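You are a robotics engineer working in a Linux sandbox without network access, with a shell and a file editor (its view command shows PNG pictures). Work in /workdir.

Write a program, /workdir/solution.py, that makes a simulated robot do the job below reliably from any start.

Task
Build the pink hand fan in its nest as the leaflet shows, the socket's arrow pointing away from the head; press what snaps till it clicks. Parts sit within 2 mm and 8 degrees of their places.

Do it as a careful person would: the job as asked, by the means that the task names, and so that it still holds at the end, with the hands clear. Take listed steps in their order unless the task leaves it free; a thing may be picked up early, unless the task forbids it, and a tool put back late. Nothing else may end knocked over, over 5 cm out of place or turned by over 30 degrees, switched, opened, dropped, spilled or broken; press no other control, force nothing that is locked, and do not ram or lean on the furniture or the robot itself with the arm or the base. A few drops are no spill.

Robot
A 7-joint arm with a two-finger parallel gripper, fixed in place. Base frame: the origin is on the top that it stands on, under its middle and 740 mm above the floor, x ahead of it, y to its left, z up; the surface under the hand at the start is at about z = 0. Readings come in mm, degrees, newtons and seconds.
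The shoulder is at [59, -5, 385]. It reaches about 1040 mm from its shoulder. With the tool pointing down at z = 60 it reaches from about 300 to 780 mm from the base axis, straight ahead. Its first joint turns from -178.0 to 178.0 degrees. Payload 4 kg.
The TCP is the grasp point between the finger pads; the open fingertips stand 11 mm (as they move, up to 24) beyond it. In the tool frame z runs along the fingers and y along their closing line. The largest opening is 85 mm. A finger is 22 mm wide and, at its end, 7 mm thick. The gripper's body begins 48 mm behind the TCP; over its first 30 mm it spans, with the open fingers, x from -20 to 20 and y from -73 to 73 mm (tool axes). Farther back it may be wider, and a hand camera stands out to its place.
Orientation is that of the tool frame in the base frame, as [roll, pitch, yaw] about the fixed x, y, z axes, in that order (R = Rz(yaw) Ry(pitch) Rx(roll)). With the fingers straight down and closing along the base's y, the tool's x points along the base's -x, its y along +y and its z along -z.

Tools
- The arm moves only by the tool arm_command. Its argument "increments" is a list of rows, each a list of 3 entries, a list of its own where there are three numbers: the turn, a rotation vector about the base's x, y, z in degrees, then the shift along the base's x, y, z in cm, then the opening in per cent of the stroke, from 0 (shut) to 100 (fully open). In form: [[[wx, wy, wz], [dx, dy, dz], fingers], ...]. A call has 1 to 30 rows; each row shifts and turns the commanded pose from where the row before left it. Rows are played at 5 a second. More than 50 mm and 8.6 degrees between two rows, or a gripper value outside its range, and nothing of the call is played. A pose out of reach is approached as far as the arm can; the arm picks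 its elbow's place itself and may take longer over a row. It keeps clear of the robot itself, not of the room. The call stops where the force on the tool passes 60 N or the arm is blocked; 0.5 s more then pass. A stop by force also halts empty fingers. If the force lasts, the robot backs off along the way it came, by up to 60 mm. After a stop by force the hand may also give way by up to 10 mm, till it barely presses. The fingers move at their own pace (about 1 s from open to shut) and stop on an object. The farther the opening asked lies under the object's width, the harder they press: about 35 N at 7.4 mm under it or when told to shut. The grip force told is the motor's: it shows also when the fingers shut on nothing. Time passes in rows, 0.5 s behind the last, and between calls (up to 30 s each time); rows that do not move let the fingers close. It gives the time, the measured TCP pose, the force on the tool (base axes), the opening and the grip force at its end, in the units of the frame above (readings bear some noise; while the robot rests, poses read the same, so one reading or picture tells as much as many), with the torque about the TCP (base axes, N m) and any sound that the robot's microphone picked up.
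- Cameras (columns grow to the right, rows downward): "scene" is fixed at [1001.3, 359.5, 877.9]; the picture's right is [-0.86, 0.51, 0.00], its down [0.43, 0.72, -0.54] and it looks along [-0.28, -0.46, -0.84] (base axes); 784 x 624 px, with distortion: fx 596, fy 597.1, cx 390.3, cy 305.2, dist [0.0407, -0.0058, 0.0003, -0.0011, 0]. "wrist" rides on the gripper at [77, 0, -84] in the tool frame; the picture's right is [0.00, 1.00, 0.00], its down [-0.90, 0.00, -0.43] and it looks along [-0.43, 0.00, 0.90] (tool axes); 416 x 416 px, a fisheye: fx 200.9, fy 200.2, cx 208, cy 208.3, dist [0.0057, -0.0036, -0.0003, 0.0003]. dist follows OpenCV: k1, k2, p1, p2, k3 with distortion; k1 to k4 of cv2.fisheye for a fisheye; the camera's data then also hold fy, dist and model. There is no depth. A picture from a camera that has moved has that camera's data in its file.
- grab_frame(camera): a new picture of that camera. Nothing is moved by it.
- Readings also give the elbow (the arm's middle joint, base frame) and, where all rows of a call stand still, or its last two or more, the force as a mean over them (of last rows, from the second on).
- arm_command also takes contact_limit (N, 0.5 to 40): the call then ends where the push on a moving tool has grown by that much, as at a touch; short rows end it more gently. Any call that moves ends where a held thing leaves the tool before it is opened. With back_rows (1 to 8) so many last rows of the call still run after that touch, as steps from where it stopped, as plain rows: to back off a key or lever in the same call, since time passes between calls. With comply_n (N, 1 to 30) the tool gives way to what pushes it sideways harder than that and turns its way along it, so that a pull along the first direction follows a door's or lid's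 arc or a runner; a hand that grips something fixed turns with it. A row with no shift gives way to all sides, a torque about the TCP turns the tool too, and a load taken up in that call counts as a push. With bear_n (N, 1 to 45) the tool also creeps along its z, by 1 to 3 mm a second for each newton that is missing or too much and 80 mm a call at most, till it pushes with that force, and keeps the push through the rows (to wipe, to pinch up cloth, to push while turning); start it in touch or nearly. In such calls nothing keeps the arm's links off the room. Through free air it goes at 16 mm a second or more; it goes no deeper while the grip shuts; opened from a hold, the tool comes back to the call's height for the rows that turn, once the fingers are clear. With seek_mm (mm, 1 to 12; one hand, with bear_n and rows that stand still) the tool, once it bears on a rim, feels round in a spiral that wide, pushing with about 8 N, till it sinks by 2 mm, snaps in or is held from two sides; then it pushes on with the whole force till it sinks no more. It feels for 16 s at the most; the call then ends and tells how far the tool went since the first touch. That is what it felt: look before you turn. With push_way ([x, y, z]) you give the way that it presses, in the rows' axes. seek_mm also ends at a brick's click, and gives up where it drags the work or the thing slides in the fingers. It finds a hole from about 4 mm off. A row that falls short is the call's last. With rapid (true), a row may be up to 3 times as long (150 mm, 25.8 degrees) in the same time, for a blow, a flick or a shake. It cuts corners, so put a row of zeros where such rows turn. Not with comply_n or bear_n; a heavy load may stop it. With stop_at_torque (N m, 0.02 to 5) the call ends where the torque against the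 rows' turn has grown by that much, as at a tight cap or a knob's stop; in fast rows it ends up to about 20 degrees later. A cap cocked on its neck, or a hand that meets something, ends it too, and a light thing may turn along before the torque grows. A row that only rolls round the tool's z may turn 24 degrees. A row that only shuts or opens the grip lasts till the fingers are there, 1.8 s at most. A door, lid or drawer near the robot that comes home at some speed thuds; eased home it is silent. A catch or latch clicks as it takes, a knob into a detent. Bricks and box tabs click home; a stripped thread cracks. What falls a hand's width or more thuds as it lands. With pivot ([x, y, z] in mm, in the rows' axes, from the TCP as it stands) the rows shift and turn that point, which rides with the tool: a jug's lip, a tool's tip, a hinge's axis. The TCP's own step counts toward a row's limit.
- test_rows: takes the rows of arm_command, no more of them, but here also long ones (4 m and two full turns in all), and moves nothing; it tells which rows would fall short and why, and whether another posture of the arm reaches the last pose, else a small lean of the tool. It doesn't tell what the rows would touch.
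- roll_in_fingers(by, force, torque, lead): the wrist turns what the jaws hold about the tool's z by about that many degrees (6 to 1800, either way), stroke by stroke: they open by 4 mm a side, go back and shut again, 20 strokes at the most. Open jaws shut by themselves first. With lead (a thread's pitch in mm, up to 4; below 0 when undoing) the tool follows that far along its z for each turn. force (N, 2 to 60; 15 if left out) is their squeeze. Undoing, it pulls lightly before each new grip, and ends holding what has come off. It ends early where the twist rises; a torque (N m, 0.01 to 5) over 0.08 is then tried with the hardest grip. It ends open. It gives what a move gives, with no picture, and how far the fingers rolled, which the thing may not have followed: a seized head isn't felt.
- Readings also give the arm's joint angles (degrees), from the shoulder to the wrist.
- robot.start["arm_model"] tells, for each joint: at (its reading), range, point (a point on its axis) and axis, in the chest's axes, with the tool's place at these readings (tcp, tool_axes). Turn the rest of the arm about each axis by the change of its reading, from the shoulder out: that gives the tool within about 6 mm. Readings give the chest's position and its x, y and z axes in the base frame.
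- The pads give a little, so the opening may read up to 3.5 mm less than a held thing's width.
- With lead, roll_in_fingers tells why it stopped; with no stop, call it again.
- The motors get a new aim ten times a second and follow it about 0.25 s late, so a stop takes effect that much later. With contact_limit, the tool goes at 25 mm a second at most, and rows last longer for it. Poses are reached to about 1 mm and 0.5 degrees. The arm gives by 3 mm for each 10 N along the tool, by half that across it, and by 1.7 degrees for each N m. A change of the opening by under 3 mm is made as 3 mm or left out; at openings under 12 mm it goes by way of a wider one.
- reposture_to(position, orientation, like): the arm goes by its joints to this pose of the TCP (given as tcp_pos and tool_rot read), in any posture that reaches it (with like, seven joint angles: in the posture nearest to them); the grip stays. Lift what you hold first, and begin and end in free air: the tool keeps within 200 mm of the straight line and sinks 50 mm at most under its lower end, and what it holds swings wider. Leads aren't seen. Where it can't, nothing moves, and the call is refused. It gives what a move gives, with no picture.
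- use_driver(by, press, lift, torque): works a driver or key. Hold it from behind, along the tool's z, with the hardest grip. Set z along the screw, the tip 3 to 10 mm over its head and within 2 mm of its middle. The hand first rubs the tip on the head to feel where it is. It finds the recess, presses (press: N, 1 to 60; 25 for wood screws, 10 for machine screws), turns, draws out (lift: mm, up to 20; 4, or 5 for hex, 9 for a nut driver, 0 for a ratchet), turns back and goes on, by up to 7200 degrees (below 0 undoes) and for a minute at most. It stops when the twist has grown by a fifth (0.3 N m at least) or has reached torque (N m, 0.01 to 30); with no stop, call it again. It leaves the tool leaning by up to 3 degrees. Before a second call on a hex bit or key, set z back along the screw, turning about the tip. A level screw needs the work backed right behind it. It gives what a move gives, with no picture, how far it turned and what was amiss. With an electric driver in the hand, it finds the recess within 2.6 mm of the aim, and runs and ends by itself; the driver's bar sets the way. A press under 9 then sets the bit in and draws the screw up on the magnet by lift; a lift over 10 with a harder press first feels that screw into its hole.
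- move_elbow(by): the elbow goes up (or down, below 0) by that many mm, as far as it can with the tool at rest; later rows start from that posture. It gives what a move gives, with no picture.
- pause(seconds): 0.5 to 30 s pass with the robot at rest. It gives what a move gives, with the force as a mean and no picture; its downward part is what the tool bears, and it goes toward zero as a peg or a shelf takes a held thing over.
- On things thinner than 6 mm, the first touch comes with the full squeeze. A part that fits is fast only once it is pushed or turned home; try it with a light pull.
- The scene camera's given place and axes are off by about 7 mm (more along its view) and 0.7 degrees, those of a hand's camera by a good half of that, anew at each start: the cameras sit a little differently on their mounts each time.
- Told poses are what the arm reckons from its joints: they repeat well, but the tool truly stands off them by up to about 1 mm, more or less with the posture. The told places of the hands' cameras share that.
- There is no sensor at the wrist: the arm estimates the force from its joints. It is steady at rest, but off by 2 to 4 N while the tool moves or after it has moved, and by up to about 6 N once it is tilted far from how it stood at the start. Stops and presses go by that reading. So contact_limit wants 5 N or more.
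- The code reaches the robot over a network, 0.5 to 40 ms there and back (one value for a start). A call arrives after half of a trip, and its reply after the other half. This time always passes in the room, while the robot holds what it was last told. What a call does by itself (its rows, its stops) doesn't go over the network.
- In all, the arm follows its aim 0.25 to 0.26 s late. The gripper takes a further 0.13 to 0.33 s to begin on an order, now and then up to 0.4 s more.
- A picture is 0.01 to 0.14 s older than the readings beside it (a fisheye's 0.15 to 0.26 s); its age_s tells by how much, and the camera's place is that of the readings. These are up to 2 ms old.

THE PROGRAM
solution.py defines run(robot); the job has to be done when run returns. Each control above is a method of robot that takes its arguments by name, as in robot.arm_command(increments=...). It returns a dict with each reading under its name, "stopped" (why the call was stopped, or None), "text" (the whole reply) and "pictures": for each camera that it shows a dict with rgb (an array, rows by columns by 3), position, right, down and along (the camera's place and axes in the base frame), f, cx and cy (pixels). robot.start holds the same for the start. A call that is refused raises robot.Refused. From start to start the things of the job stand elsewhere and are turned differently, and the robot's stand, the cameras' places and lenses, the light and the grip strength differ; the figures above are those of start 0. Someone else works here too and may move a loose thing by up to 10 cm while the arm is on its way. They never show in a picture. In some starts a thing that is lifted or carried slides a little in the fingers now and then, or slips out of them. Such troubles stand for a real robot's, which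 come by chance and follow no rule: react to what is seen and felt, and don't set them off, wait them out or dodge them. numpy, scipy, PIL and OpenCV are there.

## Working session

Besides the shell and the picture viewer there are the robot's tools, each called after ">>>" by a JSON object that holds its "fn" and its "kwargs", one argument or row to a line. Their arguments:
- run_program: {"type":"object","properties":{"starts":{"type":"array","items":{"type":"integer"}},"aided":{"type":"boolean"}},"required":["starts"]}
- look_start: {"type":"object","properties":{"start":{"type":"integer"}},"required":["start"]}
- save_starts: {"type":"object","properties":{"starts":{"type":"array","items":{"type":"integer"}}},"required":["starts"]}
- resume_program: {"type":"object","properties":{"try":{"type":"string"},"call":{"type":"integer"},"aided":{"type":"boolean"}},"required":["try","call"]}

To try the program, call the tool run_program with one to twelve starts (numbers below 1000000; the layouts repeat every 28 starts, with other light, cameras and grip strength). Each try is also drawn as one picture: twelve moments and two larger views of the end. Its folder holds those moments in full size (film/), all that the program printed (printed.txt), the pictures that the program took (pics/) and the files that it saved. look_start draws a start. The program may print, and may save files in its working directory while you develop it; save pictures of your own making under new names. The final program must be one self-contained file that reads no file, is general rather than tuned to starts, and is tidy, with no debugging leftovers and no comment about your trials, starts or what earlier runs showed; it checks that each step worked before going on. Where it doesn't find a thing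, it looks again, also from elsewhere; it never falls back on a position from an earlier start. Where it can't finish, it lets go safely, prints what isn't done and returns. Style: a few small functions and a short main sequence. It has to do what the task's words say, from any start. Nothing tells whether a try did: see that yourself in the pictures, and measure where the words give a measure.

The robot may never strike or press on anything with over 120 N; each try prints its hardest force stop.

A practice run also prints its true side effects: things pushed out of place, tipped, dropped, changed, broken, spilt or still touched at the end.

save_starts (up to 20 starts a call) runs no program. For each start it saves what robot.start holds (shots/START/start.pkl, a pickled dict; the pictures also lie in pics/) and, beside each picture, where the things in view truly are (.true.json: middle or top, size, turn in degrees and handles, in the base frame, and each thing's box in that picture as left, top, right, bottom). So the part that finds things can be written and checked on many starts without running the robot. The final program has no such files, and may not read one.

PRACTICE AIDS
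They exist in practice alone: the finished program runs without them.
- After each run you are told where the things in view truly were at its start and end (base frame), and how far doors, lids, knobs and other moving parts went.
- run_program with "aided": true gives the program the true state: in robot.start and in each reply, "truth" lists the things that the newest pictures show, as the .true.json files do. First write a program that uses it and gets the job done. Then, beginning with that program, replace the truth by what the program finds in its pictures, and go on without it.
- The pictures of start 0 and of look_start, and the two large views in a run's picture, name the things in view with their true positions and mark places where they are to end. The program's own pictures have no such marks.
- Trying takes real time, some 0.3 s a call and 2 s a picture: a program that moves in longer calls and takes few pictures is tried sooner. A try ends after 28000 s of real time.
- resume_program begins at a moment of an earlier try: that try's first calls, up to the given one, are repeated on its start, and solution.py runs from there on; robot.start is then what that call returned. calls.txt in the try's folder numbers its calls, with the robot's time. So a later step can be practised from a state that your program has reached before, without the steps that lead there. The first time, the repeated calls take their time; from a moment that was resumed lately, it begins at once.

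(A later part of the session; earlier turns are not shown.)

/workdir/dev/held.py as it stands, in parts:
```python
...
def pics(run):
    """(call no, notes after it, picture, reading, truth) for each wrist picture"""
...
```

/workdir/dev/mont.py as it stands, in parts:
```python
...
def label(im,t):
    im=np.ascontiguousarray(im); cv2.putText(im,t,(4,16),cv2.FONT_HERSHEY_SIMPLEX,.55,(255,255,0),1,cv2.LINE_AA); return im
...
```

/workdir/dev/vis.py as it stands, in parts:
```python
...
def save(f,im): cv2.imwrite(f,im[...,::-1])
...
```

```bash
cd /workdir && sed -n 330,900p dev/main.py; cat dev/dbg.py
```

```text
    before, peak, after = (slope[np.arange(len(i)), i + k] for k in (-1, 0, 1))
    shift = offsets[i] + 0.25 * np.clip(0.5 * (before - after) / np.minimum(before - 2 * peak + after, -1e-6), -2, 2)
    good = (peak > 0.2 * np.median(abs(peak))) & (abs(shift) < reach + 0.3)
    own = turned(points - pose[:3], -pose[3])
    return own[good], (pixels + shift[:, None] * across)[good], across[good]


def refine(views, part, pose, free=(0, 1, 3), mount=None, reaches=(5, 3, 2, 1.5)):
    """Fits a part's edges in the views, and the camera's mount too if one is given.

    Returns the pose, the mount and the share of the edges that was found where it belongs.
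    """
    pose, free = np.array(pose, float), list(free)
    extra = 0 if mount is None else 6

    def unpack(d):
        moved = pose.copy()
        moved[free] += d[:len(free)]
        if extra:
            for view in views:
                view.remount(mount + d[-6:])
        return moved

    def misfit(d):
        moved = unpack(d)
        return np.concatenate([((view.project(placed(own, moved)) - pixels) * across).sum(1) - d[len(free)]
                               for view, (own, pixels, across) in found] + [0.05 * d[:len(free) + 1]]
                              + ([(mount + d[-6:]) * [1, 1, 1, .1, .1, .1]] if extra else []))

    for reach in reaches:
        found = [(view, measure_edge(view, rows, pose, reach)) for view in views for rows in part.edges]
        fit = least_squares(misfit, np.zeros(len(free) + 1 + extra), loss='cauchy', f_scale=reach / 5)
        pose = unpack(fit.x)
        mount = mount + fit.x[-6:] if extra else None
    count = sum(len(own) for _, (own, _, _) in found)
    shown = sum(view.shows(edge_points(view, rows, pose)[0]).sum() for view in views for rows in part.edges)
    return pose, mount, (abs(fit.fun[:count]) < 0.7).sum() / max(shown, 10)


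def heading(view, part, pose):
    """The yaw at which the part's marks lie on the reddest places."""
    yaws = pose[3] + (np.array([0, 180]) if part.period else np.arange(-180, 180, 0.5))
    points = np.array([placed(part.marks, [*pose[:3], yaw]) for yaw in yaws])
    return yaws[np.argmax(view.sample(view.project(points))[..., 0].mean(1))]


def locate(view, part, centre, spread, yaw):
    """The exact pose of an upright loose part near centre, or None. Of equal yaws it takes the one nearest yaw."""
    score, pose = match(view, part, centre, spread)
    note('match', part.name, score, pose)
    if score < 0.35:
        return None
    pose[2] = floor_height(view, part, pose)
    if part.marks or not part.period:
        pose[3] = heading(view, part, pose) if part.marks else yaw
    pose, _, share = refine([view], part, pose, (0, 1, 3) if part.period else (0, 1))
    if part.marks:
        pose[3] = heading(view, part, pose)
    pose[3] = yaw + wrap(pose[3] - yaw, part.period or 360)
    note('fit', part.name, share, pose)
    return pose if share > 0.5 else None


def candidates(views, part, spread=180):
    """Places in overview pictures that look like the part, the likeliest first."""
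    found = []
    for view, offset in product(views, product((-2, 0, 2), repeat=2)):
        found.append(match(view, part, view.origin[:2] + np.array(offset) * spread / 3, spread / 3 + 2, 1.25))
    places = []
    for score, pose in sorted(found, key=lambda f: -f[0]):
        if score > 0.3 and all(np.linalg.norm(pose[:2] - other[:2]) > 15 for other in places):
            note('candidate', part.name, score, pose)
            places.append(pose)
    return places[:3]


def find_trays(view):
    """The middles of the blue trays."""
    points = grid((400, 0), TRAY_FLOOR, 750, 4)
    blue = cv2.morphologyEx(np.uint8(view.colours(points) == 'tray'), cv2.MORPH_OPEN, np.ones((3, 3)))
    blobs = cv2.findContours(blue, cv2.RETR_EXTERNAL, cv2.CHAIN_APPROX_SIMPLE)[0]
    boxes = [cv2.minAreaRect(blob) for blob in blobs if 20000 < 16 * cv2.contourArea(blob) < 80000]
    return [points[0, 0, :2] + 4 * np.array(middle) for middle, size, _ in boxes if 4 * max(size) < 310]


# ---------------------------------------------------------------- moving

def bearing(point):
    return np.degrees(np.arctan2(point[1] - SHOULDER[1], point[0] - SHOULDER[0]))


def reachable(pose, margin=0):
    wrist = pose[:3] - hand_rotation(*pose[3:]).apply([0, 0, WRIST_TO_TCP])
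    return WRIST_RANGE[0] + margin < np.linalg.norm(wrist - SHOULDER) < WRIST_RANGE[1] - margin


def within_reach(pose, margin=0):
    """The nearest hand pose on the same bearing that the arm reaches."""
    pose = np.array(pose, float)
    step = turned([-5 if np.linalg.norm(pose[:2]) > 500 else 5, 0], bearing(pose))
    for _ in range(60):
        if not reachable(pose, margin):
            pose[:2] += step
    return pose


def hand_at(tip, yaw, lean, gap):
    """The hand's pose that puts the middle of the fingertips at tip."""
    return np.array([*(tip - hand_rotation(yaw, lean).apply([0, 0, tip_length(gap)])), yaw, lean])


def raised(pose, by=0.0, to=None):
    return np.array([*pose[:2], pose[2] + by if to is None else to, *pose[3:]])


def stance(part, pose, setback=0.0):
    """The least leaning yaw and lean with which the hand reaches a part, or the place setback behind it."""
    facing = pose[3] + (180 if abs(wrap(pose[3] - bearing(pose))) > 170 else 0)
    turns = range(-part.turn, part.turn + 1, 5)
    cost = 0.02 if part.turn == 90 else 2.5 if not part.lean else 99
    for turn, lean in sorted(product(turns, range(-32, 33, 2)), key=lambda o: cost * abs(o[0]) + abs(o[1])):
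        yaw = facing + turn
        hand = hand_at(pose[:3] + turned([-setback, 0, part.grip], yaw), yaw, lean, part.width)
        if abs(wrap(yaw - bearing(pose))) <= 170 and reachable(hand) and reachable(raised(hand, 100)):
            return yaw, lean
    raise Failed(f'the {part.name} is out of reach')


class Arm:
    """Moves the hand through poses. It keeps track of what the arm was last told, as rows are relative."""

    def __init__(self, robot):
        self.robot, self.reading = robot, robot.start
        self.gap = robot.start['finger_gap']
        self.mount, self.gains, self.clicks = np.zeros(6), None, 0
        self.resync()

    @property
    def tcp(self):
        return np.array(self.reading['tcp_pos'], float)

    @property
    def rotation(self):
        return Rot.from_euler('xyz', self.reading['tool_rot'], degrees=True)

    @property
    def tip(self):
        return self.tcp + self.rotation.apply([0, 0, tip_length(self.reading['finger_gap'])])

    def resync(self):
        self.aim, self.aim_rotation, self.moves = self.tcp, self.rotation, 1
        _, lean, yaw = self.reading['tool_rot']
        wrist = bearing(self.tcp) + self.reading['joint angles'][6]
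        self.pose = np.array([*self.tcp, wrist + wrap(yaw - wrist), lean])

    def rows_to(self, goal, step):
        goal = np.array(goal, float)
        goal[3] = bearing(goal) + wrap(goal[3] - bearing(goal))
        way = goal - self.pose
        count = int(np.ceil(max(np.linalg.norm(way[:3]) / step, np.linalg.norm(way[3:]) / 7.5, 1)))
        for pose in np.linspace(self.pose, goal, count + 1)[1:]:
            rotation = hand_rotation(*pose[3:])
            turn = (rotation * self.aim_rotation.inv()).as_rotvec(degrees=True)
            yield [turn.tolist(), ((pose[:3] - self.aim) / 10).tolist(), self.opening]
            self.aim, self.aim_rotation = pose[:3], rotation
        self.pose = goal

    @property
    def opening(self):
        return float(np.clip(100 * self.gap / STROKE, 0, 100))

    def move(self, *path, step=40.0, rest=0, **options):
        """Plays a path of hand poses and finger gaps. Returns False if it was stopped on the way."""
        rows, still = [], [[0, 0, 0], [0, 0, 0]]
        for item in path:
            if np.ndim(item):
                rows += self.rows_to(item, step)
            else:
                self.gap = item
                rows.append(still + [self.opening])
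        rows += [still + [self.opening]] * rest
        for i in range(0, len(rows), 30):
            self.reading = self.robot.arm_command(increments=rows[i:i + 30], **options)
            self.clicks += 'snap' in self.reading['text'].partition('heard')[2]
            if self.reading['stopped'] or 'out of reach' in self.reading['text']:
                self.resync()
                return False
        if not options and any(np.ndim(item) for item in path):
            self.moves = min(self.moves + 1, 6)
            self.aim = self.aim + (self.tcp - self.aim) / self.moves
            slip = (self.rotation * self.aim_rotation.inv()).as_rotvec()
            self.aim_rotation = Rot.from_rotvec(slip / self.moves) * self.aim_rotation
        return True

    def travel(self, goal, height=LOOK_Z, gap=None, step=40):
        """Goes up, across at that height or more, and down to goal."""
        height = max(height, goal[2], self.pose[2])
        path = [raised(self.pose, to=height)] if height > self.pose[2] + 2 else []
        path += [] if gap is None else [gap]
        path += [within_reach(raised(goal, to=height))] + ([goal] if goal[2] < height else [])
        return self.move(*path, step=step, rest=3)

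    def touch(self, goal, force=7):
        """Goes slowly to goal till it meets that force."""
        self.move(goal, step=4, contact_limit=force)

    def push(self, force):
        """Pushes down on what the hand touches. It aims a little inwards, as the arm gives outwards."""
        give = 0.8 * force + 6
        self.touch(self.pose + [*turned([-0.2 * give, 0], bearing(self.pose)), -give, 0, 0], force)

    def seek(self, force):
        """Feels round for the seat with what the hand holds, and pushes it in."""
        self.move(rest=3, bear_n=force, seek_mm=3, push_way=[0, 0, -1])
        note('odd seek', self.reading['text'].split('\n')[0:1], [l for l in self.reading['text'].split('\n') if 'seek' in l or 'felt' in l])
        self.resync()

    def swing_to(self, point):
        """Goes high above a point, with little twisting of the wrist."""
        twist = np.clip(self.pose[3] - bearing(self.pose), -165, 165)
        self.move(within_reach([*point[:2], HIGH_Z, bearing(point) + twist, 0], margin=30))

    def unwind(self, yaw):
        """Takes the posture with the elbow up and the wrist least twisted."""
        turn = bearing(self.tcp)
        self.reading = self.robot.reposture_to(position=self.tcp.tolist(), orientation=[180, 0, wrap(yaw)],
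                                               like=[turn, 40, 0, 80, 0, 60, wrap(yaw - turn)])
        self.resync()

    def look(self):
        view = View(self.robot.grab_frame(camera='wrist')['pictures']['wrist'], self.reading, self.mount, self.gains)
        self.gains = view.gains
        return view

    def look_at(self, point, yaw, z=LOOK_Z, lean=0, setback=CAMERA_AHEAD):
        """A picture with open fingers from above point, or from as near to there as the arm gets."""
        goal = within_reach([*(point[:2] - turned([setback, 0], yaw)), z, yaw, lean])
        if not self.travel(goal, gap=STROKE):
            raise Failed('the hand was stopped on its way: ' + str(self.reading['stopped']))
        return self.look()


# ---------------------------------------------------------------- the job

class Builder:
    def __init__(self, robot):
        self.robot, self.arm = robot, Arm(robot)
        self.trays, self.overviews = [], []
        self.nest = self.handle = self.head = None   # the frames in which the seats are given
        self.lie = 0.0                               # the yaw of the last part taken that has one

    def find_nest(self):
        """Finds the trays and, roughly, the nest between them. Ends with the hand high above it."""
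        arm, picture = self.arm, self.robot.start['pictures']['scene']
        arm.move(raised(arm.pose, to=max(HIGH_Z, arm.pose[2])))
        for place in ((380, 0), (380, -200), (380, 200), None):
            scene = View(picture)
            self.trays = find_trays(scene)
            if len(self.trays) == 2:
                score, pose = match(scene, NEST, np.mean(self.trays, 0), 250, 3)
                note('nest', self.trays, score, pose)
                if score > 0.4:
                    arm.swing_to(pose)
                    arm.unwind(pose[3])
                    return pose
            if place:
                arm.swing_to(place)
                picture = self.robot.grab_frame(camera='scene')['pictures']['scene']
        raise Failed('the nest and its trays were not found')

    def calibrate(self, pose):
        """Measures the nest from several sides, and with it how the wrist camera sits on its mount."""
        arm, views = self.arm, []
        for x, turn, z, lean in ((70, 0, 135, 0), (130, 0, 90, 0), (70, -70, 90, 0), (90, 45, 90, 0), (90, 0, 90, 20)):
            yaw = pose[3] + turn * np.sign(wrap(pose[3] - bearing(pose)))
            views.append(arm.look_at(placed([x, 0, 0], pose), yaw, z, lean))
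            if len(views) == 1:
                pose = refine(views, NEST, match(views[0], NEST, pose, 40, 1.5)[1], (0, 1, 2, 3), reaches=(10, 6, 3))[0]
                pose[2] = 0
        self.nest, arm.mount, share = refine(views, NEST, pose, mount=arm.mount, reaches=(12, 8, 5, 3, 2, 1.5))
        note('calibrated', self.nest, arm.mount, share)
        if share < 0.5:
            raise Failed('the nest could not be measured')
        self.handle = self.head = self.nest
        self.lie = self.nest[3]

    def survey(self):
        places = sorted([*self.trays, self.nest[:2]], key=lambda p: -turned(p, -self.nest[3])[0])
        self.overviews = [self.arm.look_at(place, self.nest[3], 150, setback=65) for place in places]

    def inspect(self, part, guess):
        """Looks closely at the place where a part should be. Returns its pose, or None."""
        for _ in range(3):
            guess = np.array([*guess[:2], TRAY_FLOOR, self.lie + wrap(guess[3] - self.lie, 180) * bool(part.period)])
            yaw, lean = stance(part, guess, part.setback)
            view = self.arm.look_at(guess, yaw, LOOK_Z + 10 * (part is HOUSING), lean, part.setback + 24 * np.sin(np.radians(-lean)))
            pose = locate(view, part, guess, 35, self.lie)
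            if pose is None or np.linalg.norm(pose[:2] - guess[:2]) < 15:
                return pose
            guess = pose

    def find(self, part, hint=None):
        pose = None if hint is None else self.inspect(part, hint)
        for attempt in range(3):
            if pose is not None:
                break
            if attempt or not self.overviews:
                self.survey()
            for guess in candidates(self.overviews, part):
                pose = self.inspect(part, guess)
                if pose is not None:
                    break
        if pose is None:
            raise Failed(f'the {part.name} was not found')
        if part.period or part.marks:
            self.lie = pose[3]
        return pose

    def grasp(self, part, pose, yaw, lean, height):
        """Grips a part with the fingertips at that height on it. Returns the true height, or None."""
        arm = self.arm
        hand = hand_at(pose[:3] + [0, 0, height], yaw, lean, part.width)
        ledge = part.ledge and not lean
        arm.move(raised(hand, to=arm.pose[2]), part.width + 12, raised(hand, part.height - height + 6))
        arm.touch(raised(hand, -8 * ledge), 6 if ledge else 8)
        if arm.tcp[2] < hand[2] + 2:
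            arm.move(0, rest=1)
            note('grasp', part.name, arm.tcp - hand[:3], arm.reading['finger_gap'], arm.reading['ft_force'])
            if abs(arm.reading['finger_gap'] - part.width) < (2.5 if wrap(yaw - pose[3], 180) == 0 else 4):
                note('gripped', part, arm.look(), arm.tip[2] - pose[2])
                return arm.tip[2] - pose[2]
        note('odd grasp', part.name, arm.tcp - hand[:3], arm.reading['finger_gap'])
        arm.move(part.width + 12, raised(arm.pose, to=LOOK_Z))

    def clearance(self, part, start, goal):
        """The height at which a part passes over the loose parts and what is built on its way."""
        way = np.linspace(start[:2], goal[:2], 30)
        passed = [other for other in STEPS[:STEPS.index(part)]
                  if np.linalg.norm(way - self.seat(other)[:2], axis=1).min() < radius(other) + radius(part) + 10]
        return 7 + max([LOOSE_TOP] + [other.seat[1] + other.height for other in passed])

    def carry(self, part, hand, height):
        """Carries the held part to above a hand pose. Returns whether it is still held."""
        arm = self.arm
        top = self.clearance(part, arm.tip, hand) + height + tip_length(part.width) + 11 * abs(np.sin(np.radians(hand[4])))
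        if arm.move(raised(arm.pose, 12), raised(arm.pose, to=top), step=15):
            arm.travel(raised(hand, to=top), top, step=25)
        note('carried', part.name, arm.reading['stopped'], arm.reading['finger_gap'])
        return not arm.reading['stopped'] and arm.reading['finger_gap'] > part.width - 2.5

    def let_go(self, part):
        arm = self.arm
        arm.move(arm.reading['finger_gap'] + 4, rest=1)
        arm.move(raised(arm.pose, 12), raised(arm.pose, 30), step=12)

    def free_place(self, view, part, pose):
        """A place on the part's tray with room around it, where the hand can stand upright."""
        points = grid(pose, TRAY_FLOOR, 200, 2)
        room = 2 * cv2.distanceTransform(np.uint8(view.colours(points) == 'tray'), cv2.DIST_L2, 5)
        value = np.minimum(room, part.width / 2 + 32) - 0.03 * np.linalg.norm(points[..., :2] - pose[:2], axis=-1)
        out = np.linalg.norm(points[..., :2] - SHOULDER[:2], axis=-1)
        value[(out > WRIST_RANGE[1] - 15) | (out < WRIST_RANGE[0] + 25)] = -99
        best = np.unravel_index(value.argmax(), value.shape)
        note('free place', points[best], room[best])
        return np.array([*points[best], pose[3]])

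    def fetch(self, part, pose, yaw, lean):
        """Brings a part that only a leaning hand reaches to a place within upright reach."""
        tray = min(self.overviews, key=lambda view: np.linalg.norm(view.origin[:2] - pose[:2]))
        place = self.free_place(tray, part, pose)
        height = self.grasp(part, pose, yaw, lean, part.low + 1 + 11 * abs(np.sin(np.radians(lean))))
        if height is None:
            return pose
        hand = hand_at(place[:3] + [0, 0, height], yaw, lean, part.width)
        if self.carry(part, hand, height):
            self.arm.touch(raised(hand, -6), 6)
            self.let_go(part)
        return place

    def seat(self, part):
        frame = self.head if part.seat[0] == HEAD_X else self.handle
        return np.array([*placed([part.seat[0], 0, part.seat[1]], frame), frame[3]])

    def insert(self, part, hand):
        """Lowers the held part into its seat. Returns how far the hand stays short of it."""
        arm, clicks = self.arm, self.arm.clicks
        arm.touch(raised(hand, 0 if part.slide else -8))
        note('touch', part.name, arm.tcp - hand[:3])
        if arm.tcp[2] > hand[2] + (3 if part.snaps else 1.3):
            arm.seek(15)
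            note('odd sought', part.name, arm.tcp - hand[:3])
        if part.snaps and arm.clicks == clicks and arm.tcp[2] < hand[2] + 7:
            arm.push(25)
            note('push', part.name, arm.tcp - hand[:3], arm.clicks > clicks)
        return arm.tcp[2] - hand[2]

    def press(self, part, force):
        """Presses on the seated part with the fingertips. Returns how far it stands above its place."""
        arm, seat = self.arm, self.seat(part)
        hand = hand_at(seat[:3] + [0, 0, part.height], arm.pose[3], 0, part.feel)
        arm.travel(raised(hand, 15), hand[2] + 15, part.feel)
        arm.touch(raised(hand, -8))
        first = arm.tcp[2] - hand[2]
        arm.push(force)
        proud = arm.tcp[2] - hand[2]
        note('pressed', part.name, first, proud)
        while not arm.move(raised(arm.pose, to=hand[2] + 20)):
            pass
        return proud

    def fit(self, part):
        arm, hint = self.arm, None
        for _ in range(5):
            pose = hint = self.find(part, hint)
            yaw, lean = stance(part, pose)
            if abs(lean) > part.lean or (part.period and abs(wrap(yaw - pose[3], 180)) > 1):
                hint = self.fetch(part, pose, yaw, lean)
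                continue
            height = self.grasp(part, pose, yaw, lean, max(part.grip, (part.low + 11 * abs(np.sin(np.radians(lean)))) * bool(lean)))
            if height is None:
                continue
            seat = self.seat(part)
            hand = hand_at(seat[:3] + [0, 0, height + part.slide], seat[3] + yaw - pose[3], lean, part.width)
            if not self.carry(part, hand, height):
                hint = np.array([*arm.tip, pose[3]])
                continue
            note('held', part, arm.look(), height)
            clicks = arm.clicks
            short = self.insert(part, hand + offset(part))
            self.let_go(part)
            if short > 6:
                raise Failed(f'the {part.name} did not go in')
            if part.snaps and arm.clicks == clicks:
                self.press(part, 35)
                if arm.clicks == clicks:
                    raise Failed(f'the {part.name} did not click')
            if not part.snaps and part is not BOARD:
                self.press(part, 10)
            self.check(part)
            return
        raise Failed(f'the {part.name} could not be taken')

    def check(self, part):
        seat = self.seat(part)
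        view = self.arm.look_at(seat, seat[3], LOOK_Z + (10 if seat[2] + part.height > 55 else 0), setback=max(part.setback, 20))
        pose, _, share = refine([view], part, seat, (0, 1, 3) if part.period else (0, 1), reaches=(3, 2, 1.5))
        note('check', part.name, turned(pose - seat, -seat[3]), share)
        if share < 0.6 or np.linalg.norm(pose[:2] - seat[:2]) > 2.5:
            return
        if part is SHELL:
            self.handle = np.array([*pose[:2], 0, pose[3]])
        if part is HOUSING:
            self.head = np.array([*(pose[:2] - turned([HEAD_X, 0], pose[3])), 0, pose[3]])


def run(robot):
    builder, todo = Builder(robot), list(STEPS)
    try:
        builder.calibrate(builder.find_nest())
        while todo:
            builder.fit(todo[0])
            todo.pop(0)
        print('The fan is built.')
    except (Failed, robot.Refused) as trouble:
        print(f'Not done, as {trouble}. Still to fit: ' + ', '.join(part.name for part in todo))
    builder.arm.move(raised(builder.arm.pose, to=200))

import time as _time, pickle as _pickle, traceback as _tb
_LOG=[]; _ROBOT=[None]; _T0=_time.process_time()
def _fmt(a):
    if isinstance(a,Part): return a.name
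    if isinstance(a,View): return '<view>'
    if isinstance(a,(float,np.floating)): return f'{a:.2f}'
    if isinstance(a,(np.ndarray,list,tuple)):
        try: return '['+' '.join(f'{v:.1f}' if abs(v)>=100 else f'{v:.2f}' for v in np.ravel(np.array(a,float)))+']'
        except Exception: return str(a)
    return str(a)
_LINES=[]
def note(*a):
    r=_ROBOT[0]; _LINES.append(f'{r.n if r else 0:4d} '+' '.join(_fmt(x) for x in a))
    if r is None: print(_LINES[-1])
    else: r.log.append(('note',r.n,[x.name if isinstance(x,Part) else None if isinstance(x,View) else x for x in a]))
class _Spy:
    def __init__(s,robot): s._r=robot; s.start=robot.start; s.Refused=robot.Refused; s.n=0; s.log=[]
    def __getattr__(s,name):
        f=getattr(s._r,name)
        def call(**k):
            out=f(**k); s.n+=1
            s.log.append((name,s.n,k,{a:b for a,b in out.items() if a!='pictures'}))
            t=out['text']; st=out['stopped']
            if st and 'by as much as was asked' not in st: note('STOP',st[:200])
            if 'heard' in t: note('HEARD',t.partition('heard')[2].split('\n')[0][:60])
            if 'out of reach' in t: note('REACH')
            return out
        return call
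_run=run
def run(robot):
    r=_ROBOT[0]=_Spy(robot)
    try: _run(r)
    except Exception: print(_tb.format_exc()[-900:])
    finally:
        _LINES.append(f'cpu {_time.process_time()-_T0:.0f}')
        open('log.txt','w').write('\n'.join(_LINES)+'\n'); _pickle.dump(r.log,open('log.pkl','wb'))
def offset(part): return np.zeros(5)
```

```bash
cd /workdir && cat dev/ed.py dev/summ.py dev/slide.py dev/tr.py dev/held.py dev/off.py dev/pd.py dev/t6.py; ls runs | tail -20; ls runs/020_start4 | head
```

```text
s=open('dev/main.py').read()
def rep(a,b):
    global s
    assert s.count(a)>=1,a
    s=s.replace(a,b)
def between(a,b,new):
    global s
    i=s.index(a); j=s.index(b,i); s=s[:i]+new+s[j:]
import atexit
def done(): open('dev/main.py','w').write(s)
import sys,pickle,glob,re,numpy as np
sys.path.insert(0,'dev')
for d in sorted(glob.glob(f'runs/{sys.argv[1]}*')):
    try: L=open(d+'/log.txt').read().split('\n')
    except Exception as e: print(d,'no log'); continue
    out=[]
    for l in L:
        w=l.split()
        if len(w)<2: continue
        nums=[float(x) for x in re.findall(r'-?\d+\.\d+',l)]
        k=w[1]; show=False
        if k in('STOP','REACH','lost','odd'): show=True
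        if k=='HEARD' and 'snap' not in l: show=True
        if k=='fit' and nums[0]<.65: show=True
        if k=='match' and nums[0]<.55: show=True
        if k=='touch' and nums[2]>2.3: show=True
        if k=='push' and (nums[2]>1.4 or 'False' in l): show=True
        if k=='check' and (max(abs(nums[0])-(2 if 'block' in l else 0),abs(nums[1]))>1.6 or nums[-1]<.5): show=True
        if k=='grasp' and abs(nums[2])>(3 if 'ring' in l else 1.6): show=True
        if k=='pressed' and abs(nums[1]+(7 if 'motor' in l else 0)*0)>1.2: show=True
        if k=='calibrated' and nums[-1]<.93: show=True
        if show: out.append(l.strip())
    n=sum(' grasp ' in l for l in L); print('==',d,'grasps',n,L[-2],open(d+'/printed.txt').read().strip()[:70]); print('\n'.join('   '+o for o in out[:int(sys.argv[2]) if len(sys.argv)>2 else 14]))
exec(open("dev/held.py").read().split("\nif __na"+"me__")[0])
NAMES={SHELL:'ribbed handle shell',BLOCK:'charging socket block',CELL:'fan battery cell',CLIP:'cell clip',BOARD:'switch board',BUTTON:'button cap',HOUSING:'head housing',MOTOR:'small motor',IMPELLER:'loose impeller',GRILLE:'front grille',CAP:'display cap',RING:'front ring',COVER:'handle cover'}
BY={p.name:p for p in STEPS}
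def things(o):
    t=o.get('truth') or []; t=t['things'] if isinstance(t,dict) else t
    return {x['name']:x for x in t}
def inhand(r,part):
    t=things(r).get(NAMES[part])
    if t is None: return None
    R=Rot.from_euler('xyz',r['tool_rot'],degrees=True)
    return np.r_[turned(np.array(t['centre'])-r['tcp_pos'],-r['tool_rot'][2]),t.get('tilt',0),r['finger_gap']]
if __name__=='__main__':
  for run in sorted(glob.glob(f'runs/{sys.argv[1]}*')):
    L=load(run+'/log.pkl'); R={l[1]:l[3] for l in L if l[0]=='arm_command'}; g=None; out=[]; k=0
    for l in L:
        if l[0]=='note' and l[2][0]=='grasp': g=l[1]
        if l[0]=='note' and l[2][0]=='carried':
            part=BY[l[2][1]]; a,b=inhand(R[g],part),inhand(R[l[1]],part); k+=1
            if a is None or b is None: continue
            d=b-a
            if abs(d[:3]).max()>1.7 or abs(d[3])>2:
                e=things(R[l[1]])[NAMES[part]]
                out.append(f'#{k} @{l[1]} {part.name} {np.round(d,1).tolist()}'+(f" DROP z{e['centre'][2]} tilt{e.get('tilt')}" if d[2]<-9 else ''))
    print(run[5:],k,*out)
import sys,pickle,numpy as np
run,name,a,b=sys.argv[1],sys.argv[2],int(sys.argv[3]),int(sys.argv[4])
for l in pickle.load(open(f'runs/{run}/log.pkl','rb')):
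    if a<=l[1]<=b and l[0]!='note':
        r=l[3]; t=r.get('truth') or []; t=t['things'] if isinstance(t,dict) else t
        t=[x for x in t if name in x['name']]
        k=l[2]; rows=k.get('increments',[])
        print(l[1],l[0][:4],len(rows),k.get('contact_limit',''),r.get('tcp_pos',''),r.get('tool_rot',['','',''])[1:],'g',r.get('finger_gap'),'F',r.get('ft_force'),*[(x['centre'],x['yaw'],x.get('tilt')) for x in t[:1]],(r['stopped'] or '')[:40],r['text'].partition('heard')[2][:12].strip())
exec(open('dev/off.py').read())
from PIL import Image
def pics(run):
    """(call no, notes after it, picture, reading, truth) for each wrist picture"""
    L=load(f'{run}/log.pkl'); out=[]; last=None; mount=np.zeros(6)
    files=sorted(glob.glob(f'{run}/pics/*_wrist.png')); files=[f for f in files if not f.endswith('000_wrist.png')]; k=0
    for l in L:
        if l[0]=='note':
            if l[2][0]=='calibrated': mount=l[2][2]
            if out and out[-1]['n']==l[1]: out[-1]['notes'].append(l[2])
        elif l[0]=='grab_frame':
            if l[2]['camera']!='wrist': continue
            f=files[k]; k+=1; j=json.load(open(f[:-4]+'.json'))
            out.append(dict(n=l[1],notes=[],file=f,cam=j,reading=last,truth=l[3].get('truth')))
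        else: last=l[3]
    for o in out: o['mount']=mount
    return out
def view(o,gains=None):
    p=dict(o['cam']); p['rgb']=np.array(Image.open(o['file']).convert('RGB')); p['position']=np.array(p['position'])
    return View(p,o['reading'],o['mount'],gains)
def tagged(P,tag): return [o for o in P if any(n[0]==tag for n in o['notes'])]
if __name__=='__main__':
    P=pics(sys.argv[1]); print(P[0]['cam'].keys(),len(P))
    ims=[]
    for o in tagged(P,'held'):
        im=np.array(Image.open(o['file']).convert('RGB'))[150:370,108:308]
        ims.append(label(cv2.resize(im,None,fx=1.7,fy=1.7,interpolation=cv2.INTER_CUBIC),o['notes'][0][1]))
    save('v/a.png',mgrid(ims,5))
import sys,pickle,json,glob,os,time; sys.path.insert(0,'dev')
exec(open('dev/main.py').read()); exec(open('dev/dbg.py').read())
from mont import label,grid as mgrid,save,load
np.set_printoptions(suppress=True,linewidth=200,precision=2)
def oldview(f,mount):
    p=load(f); return View(p,dict(tcp_pos=p['tcp'],tool_rot=p['rot'],finger_gap=p['gap']),mount,np.ones(3))
PAL={'':(0,0,0),'table':(0,90,40),'tray':(0,110,255),'pink':(255,150,170),'navy':(70,0,160),'teal':(0,255,230),'green':(90,255,0),'black':(60,60,60),'grey':(220,220,220),'brass':(255,200,0)}
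def paint(names):
    im=np.zeros(names.shape+(3,),np.uint8)
    for k,c in PAL.items(): im[names==k]=c
    return im
def topview(v,c,z,half,step):
    P=grid(c,z,half,step); return np.hstack([v.sample(v.project(P)).clip(0,255).astype(np.uint8),paint(v.colours(P))])[::-1]
exec(open('dev/off.py').read())
NAMES={SHELL:'ribbed handle shell',BLOCK:'charging socket block',CELL:'fan battery cell',CLIP:'cell clip',BOARD:'switch board',BUTTON:'button cap',HOUSING:'head housing',MOTOR:'small motor',IMPELLER:'loose impeller',GRILLE:'front grille',CAP:'display cap',RING:'front ring',COVER:'handle cover'}
DATA={}
for f in sorted(glob.glob('runs/*/shots.pkl')):
    d=load(f)
    if len(d['shots'])>10: DATA[int(f.split('start')[1].split('/')[0])]=d
def mk(d,sh): return View(sh['pic'],sh['reading'],d['mount'],d['gains'])
def tpose(sh,part):
    t=[t for t in sh['truth'] if t['name']==NAMES[part]]
    if not t: return None
    t=t[0]; p=np.array([*t['centre'][:2],4,t['yaw']],float)
    if part is HOUSING: p[:2]+=turned([10,0],p[3])
    return p
for d in DATA.values():
    vs=[View(sh['pic'],sh['reading'],d['mount'],d['gains']) for sh in d['shots'][:5]]
    d['nest'],d['mount'],d['share']=refine(vs,NEST,d['nest'],mount=d['mount'],reaches=(2,1.5))
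exec(open('dev/pd.py').read())
def note(*a): pass
# per-edge residual in mm (positive: found further out along the normal)
for part in STEPS:
    R=[[] for _ in part.edges]
    for s,d in DATA.items():
        sh=[x for x in d['shots'] if x['tag']==part.name][0]; tp=tpose(sh,part); v=mk(d,sh)
        p=refine([v],part,tp if part is not CELL else tp*[1,1,0,1],(0,1,3) if part.period else (0,1))[0]
        for k,rows in enumerate(part.edges):
            own,px,ac=measure_edge(v,rows,p,2.5); P=placed(own,p)
            r=((px-v.project(P))*ac).sum(1)
            i=np.argmin(np.linalg.norm(own[:,None,:2]-rows[None,:,:2],axis=-1),1); n=np.c_[turned(rows[i,2:4],p[3]),0*r]
            g=((v.project(P+n)-v.project(P))*ac).sum(1)
            q=np.round(np.arctan2(rows[i,3],rows[i,2])/(np.pi/2))%4
            R[k].append([np.median((r/g)[q==j]) if (q==j).any() else np.nan for j in range(4)])
    print(part.name,[(np.nanmedian(r,0).round(2).tolist(),np.nanstd(r,0).max().round(2).item()) for r in R])
017_start9
018_start0
019_start1
019_start10
019_start2
019_start3
019_start4
019_start5
019_start6
019_start7
019_start8
019_start9
020_start10
020_start2
020_start3
020_start4
020_start5
020_start6
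020_start7
020_start9
calls.txt
film
film.png
log.pkl
log.txt
pics
printed.txt
solution.py
```

View /workdir/start0/pics/000_scene.png

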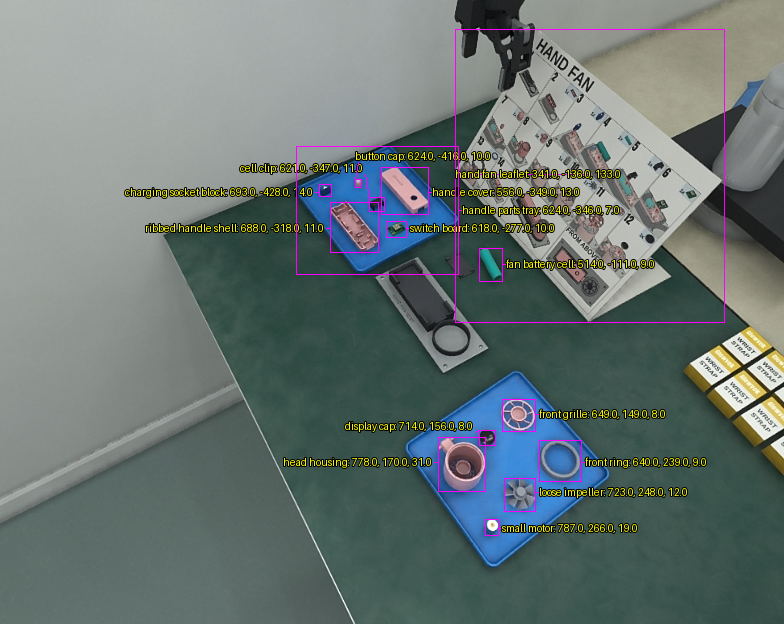

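```bash
cd /workdir && tail -40 runs/020_start5/log.txt; echo; tail -45 runs/020_start4/log.txt; cat runs/020_start4/printed.txt | head -5
```

```text
  27 carried handle shell None 40.00
  28 held handle shell <view> 3.47
  29 touch handle shell [0.33 -0.02 -0.20]
  34 pressed handle shell 0.22 0.22
  37 check handle shell [-0.20 -0.39 0.00 -0.03] 1.00
  37 candidate socket block 0.96 [680.9 -424.6 0.00 90.00]
  37 candidate socket block 0.76 [719.6 -319.6 0.00 0.00]
  37 candidate socket block 0.55 [708.4 -232.1 0.00 80.00]
  37 candidate socket block 0.52 [709.4 204.2 0.00 0.00]
  37 candidate socket block 0.42 [541.9 252.9 0.00 90.00]
  37 candidate socket block 0.41 [655.9 -283.4 0.00 0.00]
  37 candidate socket block 0.41 [654.6 -323.4 0.00 0.00]
  37 candidate socket block 0.40 [641.9 147.9 0.00 10.00]
  37 candidate socket block 0.37 [733.2 -270.7 0.00 90.00]
  37 candidate socket block 0.35 [655.6 132.9 0.00 30.00]
  37 candidate socket block 0.33 [523.4 -230.9 0.00 120.0]
  39 match socket block 0.94 [681.9 -424.6 0.00 90.00]
  39 fit socket block 0.94 [682.4 -424.9 4.00 89.92]
  39 free place [566.4 -232.9 4.00] 42.78
  42 grasp socket block [-0.78 0.12 -0.26] 20.00 [-1.50 -1.60 1.40]
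  43 gripped socket block <view> 6.01
  45 carried socket block None 20.00
  50 match socket block 0.89 [565.4 -231.9 0.00 90.00]
  50 fit socket block 0.50 [566.2 -233.5 4.00 90.38]
  50 candidate socket block 0.96 [680.9 -424.6 0.00 90.00]
  50 candidate socket block 0.76 [719.6 -319.6 0.00 0.00]
  50 candidate socket block 0.55 [708.4 -232.1 0.00 80.00]
  50 candidate socket block 0.52 [709.4 204.2 0.00 0.00]
  50 candidate socket block 0.42 [541.9 252.9 0.00 90.00]
  50 candidate socket block 0.41 [655.9 -283.4 0.00 0.00]
  50 candidate socket block 0.41 [654.6 -323.4 0.00 0.00]
  50 candidate socket block 0.40 [641.9 147.9 0.00 10.00]
  50 candidate socket block 0.37 [733.2 -270.7 0.00 90.00]
  50 candidate socket block 0.35 [655.6 132.9 0.00 30.00]
  50 candidate socket block 0.33 [523.4 -230.9 0.00 120.0]
  52 match socket block 0.45 [660.9 -455.6 0.00 90.00]
  52 fit socket block 0.32 [662.1 -456.4 4.00 92.94]
  53 REACH
  54 REACH
cpu 18

  99 HEARD : snap
  99 push cell clip [-0.20 0.49 -2.60] True
 103 check cell clip [0.45 0.10 0.00 0.08] 0.65
 103 candidate switch board 0.76 [666.8 -210.8 0.00 0.00]
 103 candidate switch board 0.48 [372.8 -276.5 0.00 70.00]
 103 candidate switch board 0.47 [246.6 -430.3 0.00 110.0]
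 103 candidate switch board 0.33 [593.3 -273.4 0.00 160.0]
 105 match switch board 0.69 [664.8 -210.8 0.00 10.00]
 105 fit switch board 1.00 [665.6 -210.7 4.00 186.8]
 108 grasp switch board [-0.59 -0.03 -0.30] 12.00 [0.60 -0.10 -1.30]
 109 gripped switch board <view> 4.20
 111 carried switch board None 12.00
 112 held switch board <view> 4.20
 113 touch switch board [0.10 -0.06 4.10]
 114 STOP stopped in row 3: it sank and bears again, or is held from two sides; the commanded pose is now the measured one
 114 odd seek ['time: 202.2'] []
 114 odd sought switch board [-1.10 0.24 0.40]
 118 check switch board [-0.66 -1.10 0.00 -0.37] 0.59
 118 candidate button cap 0.87 [803.3 -193.4 0.00 0.00]
 118 candidate button cap 0.54 [646.8 -158.3 0.00 0.00]
 118 candidate button cap 0.54 [688.3 -258.4 0.00 0.00]
 118 candidate button cap 0.49 [647.0 -128.4 0.00 0.00]
 118 candidate button cap 0.49 [265.3 -172.8 0.00 0.00]
 118 candidate button cap 0.36 [285.3 -299.0 0.00 0.00]
 118 candidate button cap 0.36 [802.0 -275.9 0.00 0.00]
 118 candidate button cap 0.35 [755.8 -114.7 0.00 0.00]
 120 match button cap 0.92 [803.3 -193.4 0.00 0.00]
 120 fit button cap 0.80 [805.0 -192.8 4.00 186.8]
 120 free place [605.0 -156.8 4.00] 37.58
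 123 grasp button cap [0.33 -0.29 -0.25] 11.70 [0.10 2.60 -1.90]
 124 gripped button cap <view> 4.67
 126 carried button cap None 11.70
 131 match button cap 0.92 [610.0 -157.8 0.00 0.00]
 131 fit button cap 1.00 [611.0 -156.9 4.00 186.8]
 133 odd grasp button cap [-0.27 -0.10 6.20] 23.90
 136 match button cap 0.92 [610.0 -156.9 0.00 0.00]
 136 fit button cap 1.00 [610.5 -156.6 4.00 186.8]
 138 odd grasp button cap [-0.50 -0.28 6.00] 23.90
 141 match button cap 0.93 [609.5 -156.6 0.00 0.00]
 141 fit button cap 0.97 [610.2 -156.6 4.00 186.8]
 143 odd grasp button cap [0.20 -0.28 6.20] 23.70
 146 match button cap 0.93 [609.2 -156.6 0.00 0.00]
 146 fit button cap 0.97 [610.2 -156.7 4.00 186.8]
 148 odd grasp button cap [-0.03 -0.12 6.10] 23.10
cpu 20
Not done, as the button cap could not be taken. Still to fit: button cap, head housing, motor, impeller, front grille, display cap, front ring, handle cover
```

```bash
cd /workdir && cat runs/020_start7/log.txt | cut -c1-130
```

```text
   1 nest [582.3 276.1 615.5 -268.8] 0.65 [667.9 -14.32 0.00 90.00]
  13 calibrated [663.9 -13.69 0.00 90.08] [0.13 0.23 -0.19 2.04 -0.77 6.86] 0.99
  19 candidate handle shell 0.92 [683.0 -226.0 0.00 84.00]
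  19 candidate handle shell 0.74 [546.7 -253.5 0.00 90.00]
  19 candidate handle shell 0.42 [670.2 240.8 0.00 60.00]
  21 match handle shell 0.88 [682.0 -257.0 0.00 90.00]
  21 fit handle shell 1.00 [682.4 -256.1 4.00 86.80]
  23 match handle shell 0.86 [682.4 -257.1 0.00 84.00]
  23 fit handle shell 1.00 [682.4 -256.0 4.00 86.85]
  26 grasp handle shell [0.22 0.23 0.17] 40.00 [-0.80 0.70 -1.00]
  27 gripped handle shell <view> 3.17
  29 carried handle shell None 40.00
  30 held handle shell <view> 3.17
  31 touch handle shell [0.81 -0.01 0.10]
  36 pressed handle shell -0.38 -0.38
  39 check handle shell [-0.11 -0.36 0.00 -0.00] 1.00
  39 candidate socket block 0.97 [675.5 -334.7 0.00 90.00]
  39 candidate socket block 0.52 [719.2 -221.0 0.00 0.00]
  39 candidate socket block 0.49 [720.5 -197.2 0.00 0.00]
  39 candidate socket block 0.44 [605.5 -247.2 0.00 0.00]
  39 candidate socket block 0.41 [571.5 -172.4 0.00 80.00]
  39 candidate socket block 0.40 [675.3 -152.4 0.00 100.0]
  39 candidate socket block 0.38 [658.0 -192.2 0.00 0.00]
  39 candidate socket block 0.38 [526.4 353.3 0.00 100.0]
  39 candidate socket block 0.36 [621.4 248.3 0.00 10.00]
  39 candidate socket block 0.34 [554.2 -363.5 0.00 90.00]
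  39 candidate socket block 0.31 [501.4 338.3 0.00 90.00]
  41 match socket block 0.93 [676.5 -334.7 0.00 90.00]
  41 fit socket block 0.94 [676.3 -335.6 4.00 86.97]
  44 grasp socket block [-0.74 0.27 -0.59] 20.10 [-0.60 0.10 0.80]
  45 gripped socket block <view> 12.91
  47 carried socket block None 20.10
  48 held socket block <view> 12.91
  49 touch socket block [-0.23 -0.10 0.50]
  54 pressed socket block -0.30 -0.30
  57 check socket block [-0.70 -0.20 0.00 -2.37] 0.55
  57 candidate battery cell 0.76 [527.8 86.35 0.00 54.00]
  57 candidate battery cell 0.65 [538.9 105.8 0.00 60.00]
  57 candidate battery cell 0.40 [514.0 57.60 0.00 70.00]
  59 match battery cell 0.94 [527.8 86.35 0.00 60.00]
  59 fit battery cell 0.98 [528.6 88.04 0.00 57.63]
  62 grasp battery cell [0.12 -0.54 -0.12] 18.00 [-2.20 -0.20 -0.20]
  63 gripped battery cell <view> 6.88
  65 carried battery cell None 18.00
  66 held battery cell <view> 6.88
  67 touch battery cell [0.03 -0.10 -0.00]
  72 pressed battery cell 0.00 0.10
  75 check battery cell [0.42 0.45 0.00 0.24] 0.93
  75 candidate cell clip 0.81 [613.0 -247.2 0.00 80.00]
  75 candidate cell clip 0.74 [564.0 -56.15 0.00 90.00]
  75 candidate cell clip 0.62 [583.9 247.0 0.00 10.00]
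  75 candidate cell clip 0.41 [769.0 -184.9 0.00 10.00]
  75 candidate cell clip 0.35 [472.7 105.8 0.00 150.0]
  77 match cell clip 0.87 [614.0 -246.2 0.00 90.00]
  77 fit cell clip 0.94 [613.6 -247.2 4.00 87.58]
  80 grasp cell clip [-0.28 0.02 -0.73] 24.00 [-1.60 0.80 1.40]
  81 gripped cell clip <view> 7.77
  83 carried cell clip None 24.00
  84 held cell clip <view> 7.77
  85 touch cell clip [0.63 0.00 1.80]
  86 HEARD : snap
  86 push cell clip [0.03 0.50 -2.40] True
  90 check cell clip [0.05 1.26 0.00 0.10] 0.69
  90 candidate switch board 0.78 [616.5 -177.4 0.00 90.00]
  90 candidate switch board 0.47 [623.9 128.3 0.00 90.00]
  90 candidate switch board 0.46 [471.7 -284.7 0.00 0.00]
  92 match switch board 0.71 [617.5 -176.4 0.00 80.00]
  92 fit switch board 0.97 [617.5 -177.1 4.00 86.13]
  95 grasp switch board [-0.10 -0.41 -0.40] 12.10 [0.30 0.70 -1.30]
  96 gripped switch board <view> 4.10
  98 carried switch board None 12.10
  99 held switch board <view> 4.10
 100 touch switch board [0.99 -0.20 -0.40]
 104 check switch board [0.09 1.07 0.00 0.13] 0.48
 104 candidate button cap 0.86 [609.2 -314.7 0.00 0.00]
 104 candidate button cap 0.56 [567.8 -184.9 0.00 0.00]
 104 candidate button cap 0.51 [558.0 -298.5 0.00 0.00]
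 104 candidate button cap 0.50 [672.8 -167.4 0.00 0.00]
 104 candidate button cap 0.50 [648.9 208.3 0.00 0.00]
 104 candidate button cap 0.43 [694.2 -281.0 0.00 0.00]
 104 candidate button cap 0.42 [513.9 228.3 0.00 0.00]
 104 candidate button cap 0.36 [533.9 230.8 0.00 0.00]
 104 candidate button cap 0.35 [645.2 278.3 0.00 0.00]
 104 candidate button cap 0.34 [535.5 -187.2 0.00 0.00]
 106 match button cap 0.92 [609.2 -315.7 0.00 0.00]
 106 fit button cap 0.97 [609.8 -316.9 4.00 86.13]
 109 grasp button cap [-0.47 0.27 0.20] 11.60 [-0.30 1.30 0.40]
 110 gripped button cap <view> 4.20
 112 carried button cap None 11.60
 113 held button cap <view> 4.20
 114 HEARD : snap
 114 touch button cap [0.39 0.30 0.30]
 118 check button cap [0.40 0.30 0.00 0.00] 0.80
 118 candidate head housing 0.82 [651.4 258.3 0.00 0.00]
 118 candidate head housing 0.50 [554.2 -224.7 0.00 0.00]
 118 candidate head housing 0.49 [671.5 -167.4 0.00 0.00]
 118 candidate head housing 0.48 [675.5 -252.2 0.00 0.00]
 118 candidate head housing 0.33 [658.9 228.3 0.00 0.00]
 118 candidate head housing 0.33 [661.7 -199.7 0.00 0.00]
 118 candidate head housing 0.32 [681.7 -199.7 0.00 0.00]
 120 match head housing 0.89 [650.4 257.3 0.00 0.00]
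 120 fit head housing 0.70 [650.7 257.3 4.00 86.00]
 123 grasp head housing [-0.48 -0.09 -0.04] 54.70 [-1.00 -0.10 -0.30]
 124 gripped head housing <view> 40.89
 126 carried head housing None 54.70
 127 held head housing <view> 40.89
 128 touch head housing [0.74 0.49 6.37]
 129 odd seek ['time: 236.3'] []
 129 odd sought head housing [1.64 -0.41 0.37]
 134 pressed head housing -0.27 -0.27
 137 check head housing [0.33 -0.68 0.00 0.00] 0.71
 137 candidate motor 0.97 [673.9 342.0 0.00 0.00]
 137 candidate motor 0.83 [616.7 -182.2 0.00 0.00]
 137 candidate motor 0.69 [620.3 -164.9 0.00 0.00]
 137 candidate motor 0.62 [621.4 137.0 0.00 0.00]
 137 candidate motor 0.54 [479.2 -282.2 0.00 0.00]
 137 candidate motor 0.49 [627.8 111.4 0.00 0.00]
 137 candidate motor 0.46 [735.5 -384.7 0.00 0.00]
 137 candidate motor 0.46 [507.7 338.3 0.00 0.00]
 137 candidate motor 0.44 [635.5 -386.0 0.00 0.00]
 137 candidate motor 0.44 [657.7 139.5 0.00 0.00]
 137 candidate motor 0.44 [469.2 -186.0 0.00 0.00]
 137 candidate motor 0.44 [435.5 -386.0 0.00 0.00]
 137 candidate motor 0.42 [547.7 324.5 0.00 0.00]
 137 candidate motor 0.39 [546.4 345.8 0.00 0.00]
 137 candidate motor 0.32 [701.5 40.10 0.00 0.00]
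 139 match motor 0.90 [673.9 341.0 0.00 0.00]
 139 fit motor 1.00 [673.8 340.8 4.00 86.00]
 142 grasp motor [0.13 0.29 0.35] 16.00 [-0.90 -0.10 0.60]
 143 gripped motor <view> 18.35
 145 carried motor None 16.00
 146 held motor <view> 18.35
 147 touch motor [0.77 0.56 -0.90]
 152 pressed motor -0.40 -0.30
 155 check motor [-0.13 -0.18 0.00 0.00] 1.00
 155 candidate impeller 0.82 [607.7 333.3 0.00 0.00]
 155 candidate impeller 0.38 [631.4 120.8 0.00 0.00]
 155 candidate impeller 0.31 [696.5 107.6 0.00 0.00]
 155 candidate impeller 0.31 [455.5 -197.2 0.00 0.00]
 157 match impeller 0.68 [608.7 334.3 0.00 0.00]
 157 fit impeller 1.00 [608.4 333.7 4.00 86.00]
 160 grasp impeller [0.19 0.43 -3.19] 13.60 [-0.40 1.60 3.10]
 161 gripped impeller <view> 7.82
 163 carried impeller None 13.60
 164 held impeller <view> 7.82
 165 touch impeller [0.57 -0.24 1.80]
 166 HEARD : snap
 166 push impeller [0.47 0.36 0.30] True
 170 check impeller [0.09 1.10 0.00 0.00] 1.00
 170 candidate front grille 0.69 [520.2 248.3 0.00 0.00]
 172 match front grille 0.78 [519.2 247.3 0.00 0.00]
 172 fit front grille 1.00 [519.0 247.8 4.00 86.00]
 175 grasp front grille [0.63 0.49 -0.23] 24.00 [-1.00 -0.10 1.40]
 176 gripped front grille <view> 3.77
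 178 carried front grille None 24.00
 179 held front grille <view> 3.77
 180 touch front grille [0.37 -0.04 -0.20]
 185 pressed front grille -0.15 -0.15
 188 check front grille [-0.03 0.52 0.00 0.00] 0.94
 188 candidate display cap 0.63 [583.9 244.5 0.00 0.00]
 188 candidate display cap 0.61 [613.0 -247.2 0.00 0.00]
 188 candidate display cap 0.56 [561.5 -56.15 0.00 0.00]
 190 match display cap 0.72 [583.9 243.5 0.00 0.00]
 190 fit display cap 1.00 [584.3 243.9 4.00 86.00]
 193 grasp display cap [0.25 -0.32 0.17] 23.10 [-0.80 1.00 0.10]
 194 gripped display cap <view> 3.66
 196 carried display cap None 23.10
 197 held display cap <view> 3.66
 198 touch display cap [0.17 0.56 0.81]
 199 HEARD : snap
 199 push display cap [0.17 -0.14 -0.09] True
 203 check display cap [0.37 0.18 0.00 0.00] 0.82
 203 candidate front ring 0.89 [525.2 338.3 0.00 0.00]
 205 match front ring 0.85 [525.2 337.3 0.00 0.00]
 205 fit front ring 1.00 [524.9 337.8 4.00 86.00]
 208 grasp front ring [1.19 0.61 4.04] 58.50 [-2.00 0.60 7.10]
 209 gripped front ring <view> 5.65
 211 carried front ring None 58.50
 212 held front ring <view> 5.65
 213 touch front ring [-0.03 0.46 0.48]
 214 HEARD : snap
 214 push front ring [-0.63 0.46 -0.92] True
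 218 check front ring [-0.59 0.59 0.00 0.00] 0.68
 218 candidate handle cover 0.93 [548.0 -243.5 0.00 90.00]
 218 candidate handle cover 0.92 [683.0 -226.0 0.00 84.00]
 218 candidate handle cover 0.62 [683.0 -199.7 0.00 90.00]
 218 candidate handle cover 0.51 [553.0 -199.7 0.00 84.00]
 218 candidate handle cover 0.47 [656.4 240.8 0.00 102.0]
 218 candidate handle cover 0.47 [665.2 228.3 0.00 60.00]
 218 candidate handle cover 0.42 [645.2 255.8 0.00 114.0]
 218 candidate handle cover 0.40 [645.2 228.3 0.00 90.00]
 220 match handle cover 0.89 [549.0 -242.5 0.00 84.00]
 220 fit handle cover 0.89 [548.8 -243.4 4.00 86.87]
 223 grasp handle cover [0.24 -0.11 0.47] 40.00 [-0.80 -0.10 0.30]
 224 gripped handle cover <view> 8.47
 226 carried handle cover None 40.00
 227 held handle cover <view> 8.47
 228 touch handle cover [0.45 0.40 0.70]
 229 HEARD : snap
 229 push handle cover [0.75 0.50 -0.30] True
 233 check handle cover [-0.48 0.60 0.00 -0.16] 0.81
cpu 30
```

```bash
cd /workdir && cat > dev/u1.py <<'E'
exec(open("dev/held.py").read().split("\nif __na"+"me__")[0])
ims=[]
for run,ns in (('runs/020_start5',(19,39,50)),('runs/020_start4',(120,131))):
    P=pics(run)
    for o in P:
        if o['n'] in ns: ims.append(label(cv2.resize(np.array(Image.open(o['file']).convert('RGB')),None,fx=1.3,fy=1.3,interpolation=cv2.INTER_CUBIC),str(o['n'])))
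save('v/a.png',mgrid(ims,3))
E
python dev/u1.py
```

```text
(no output)
```

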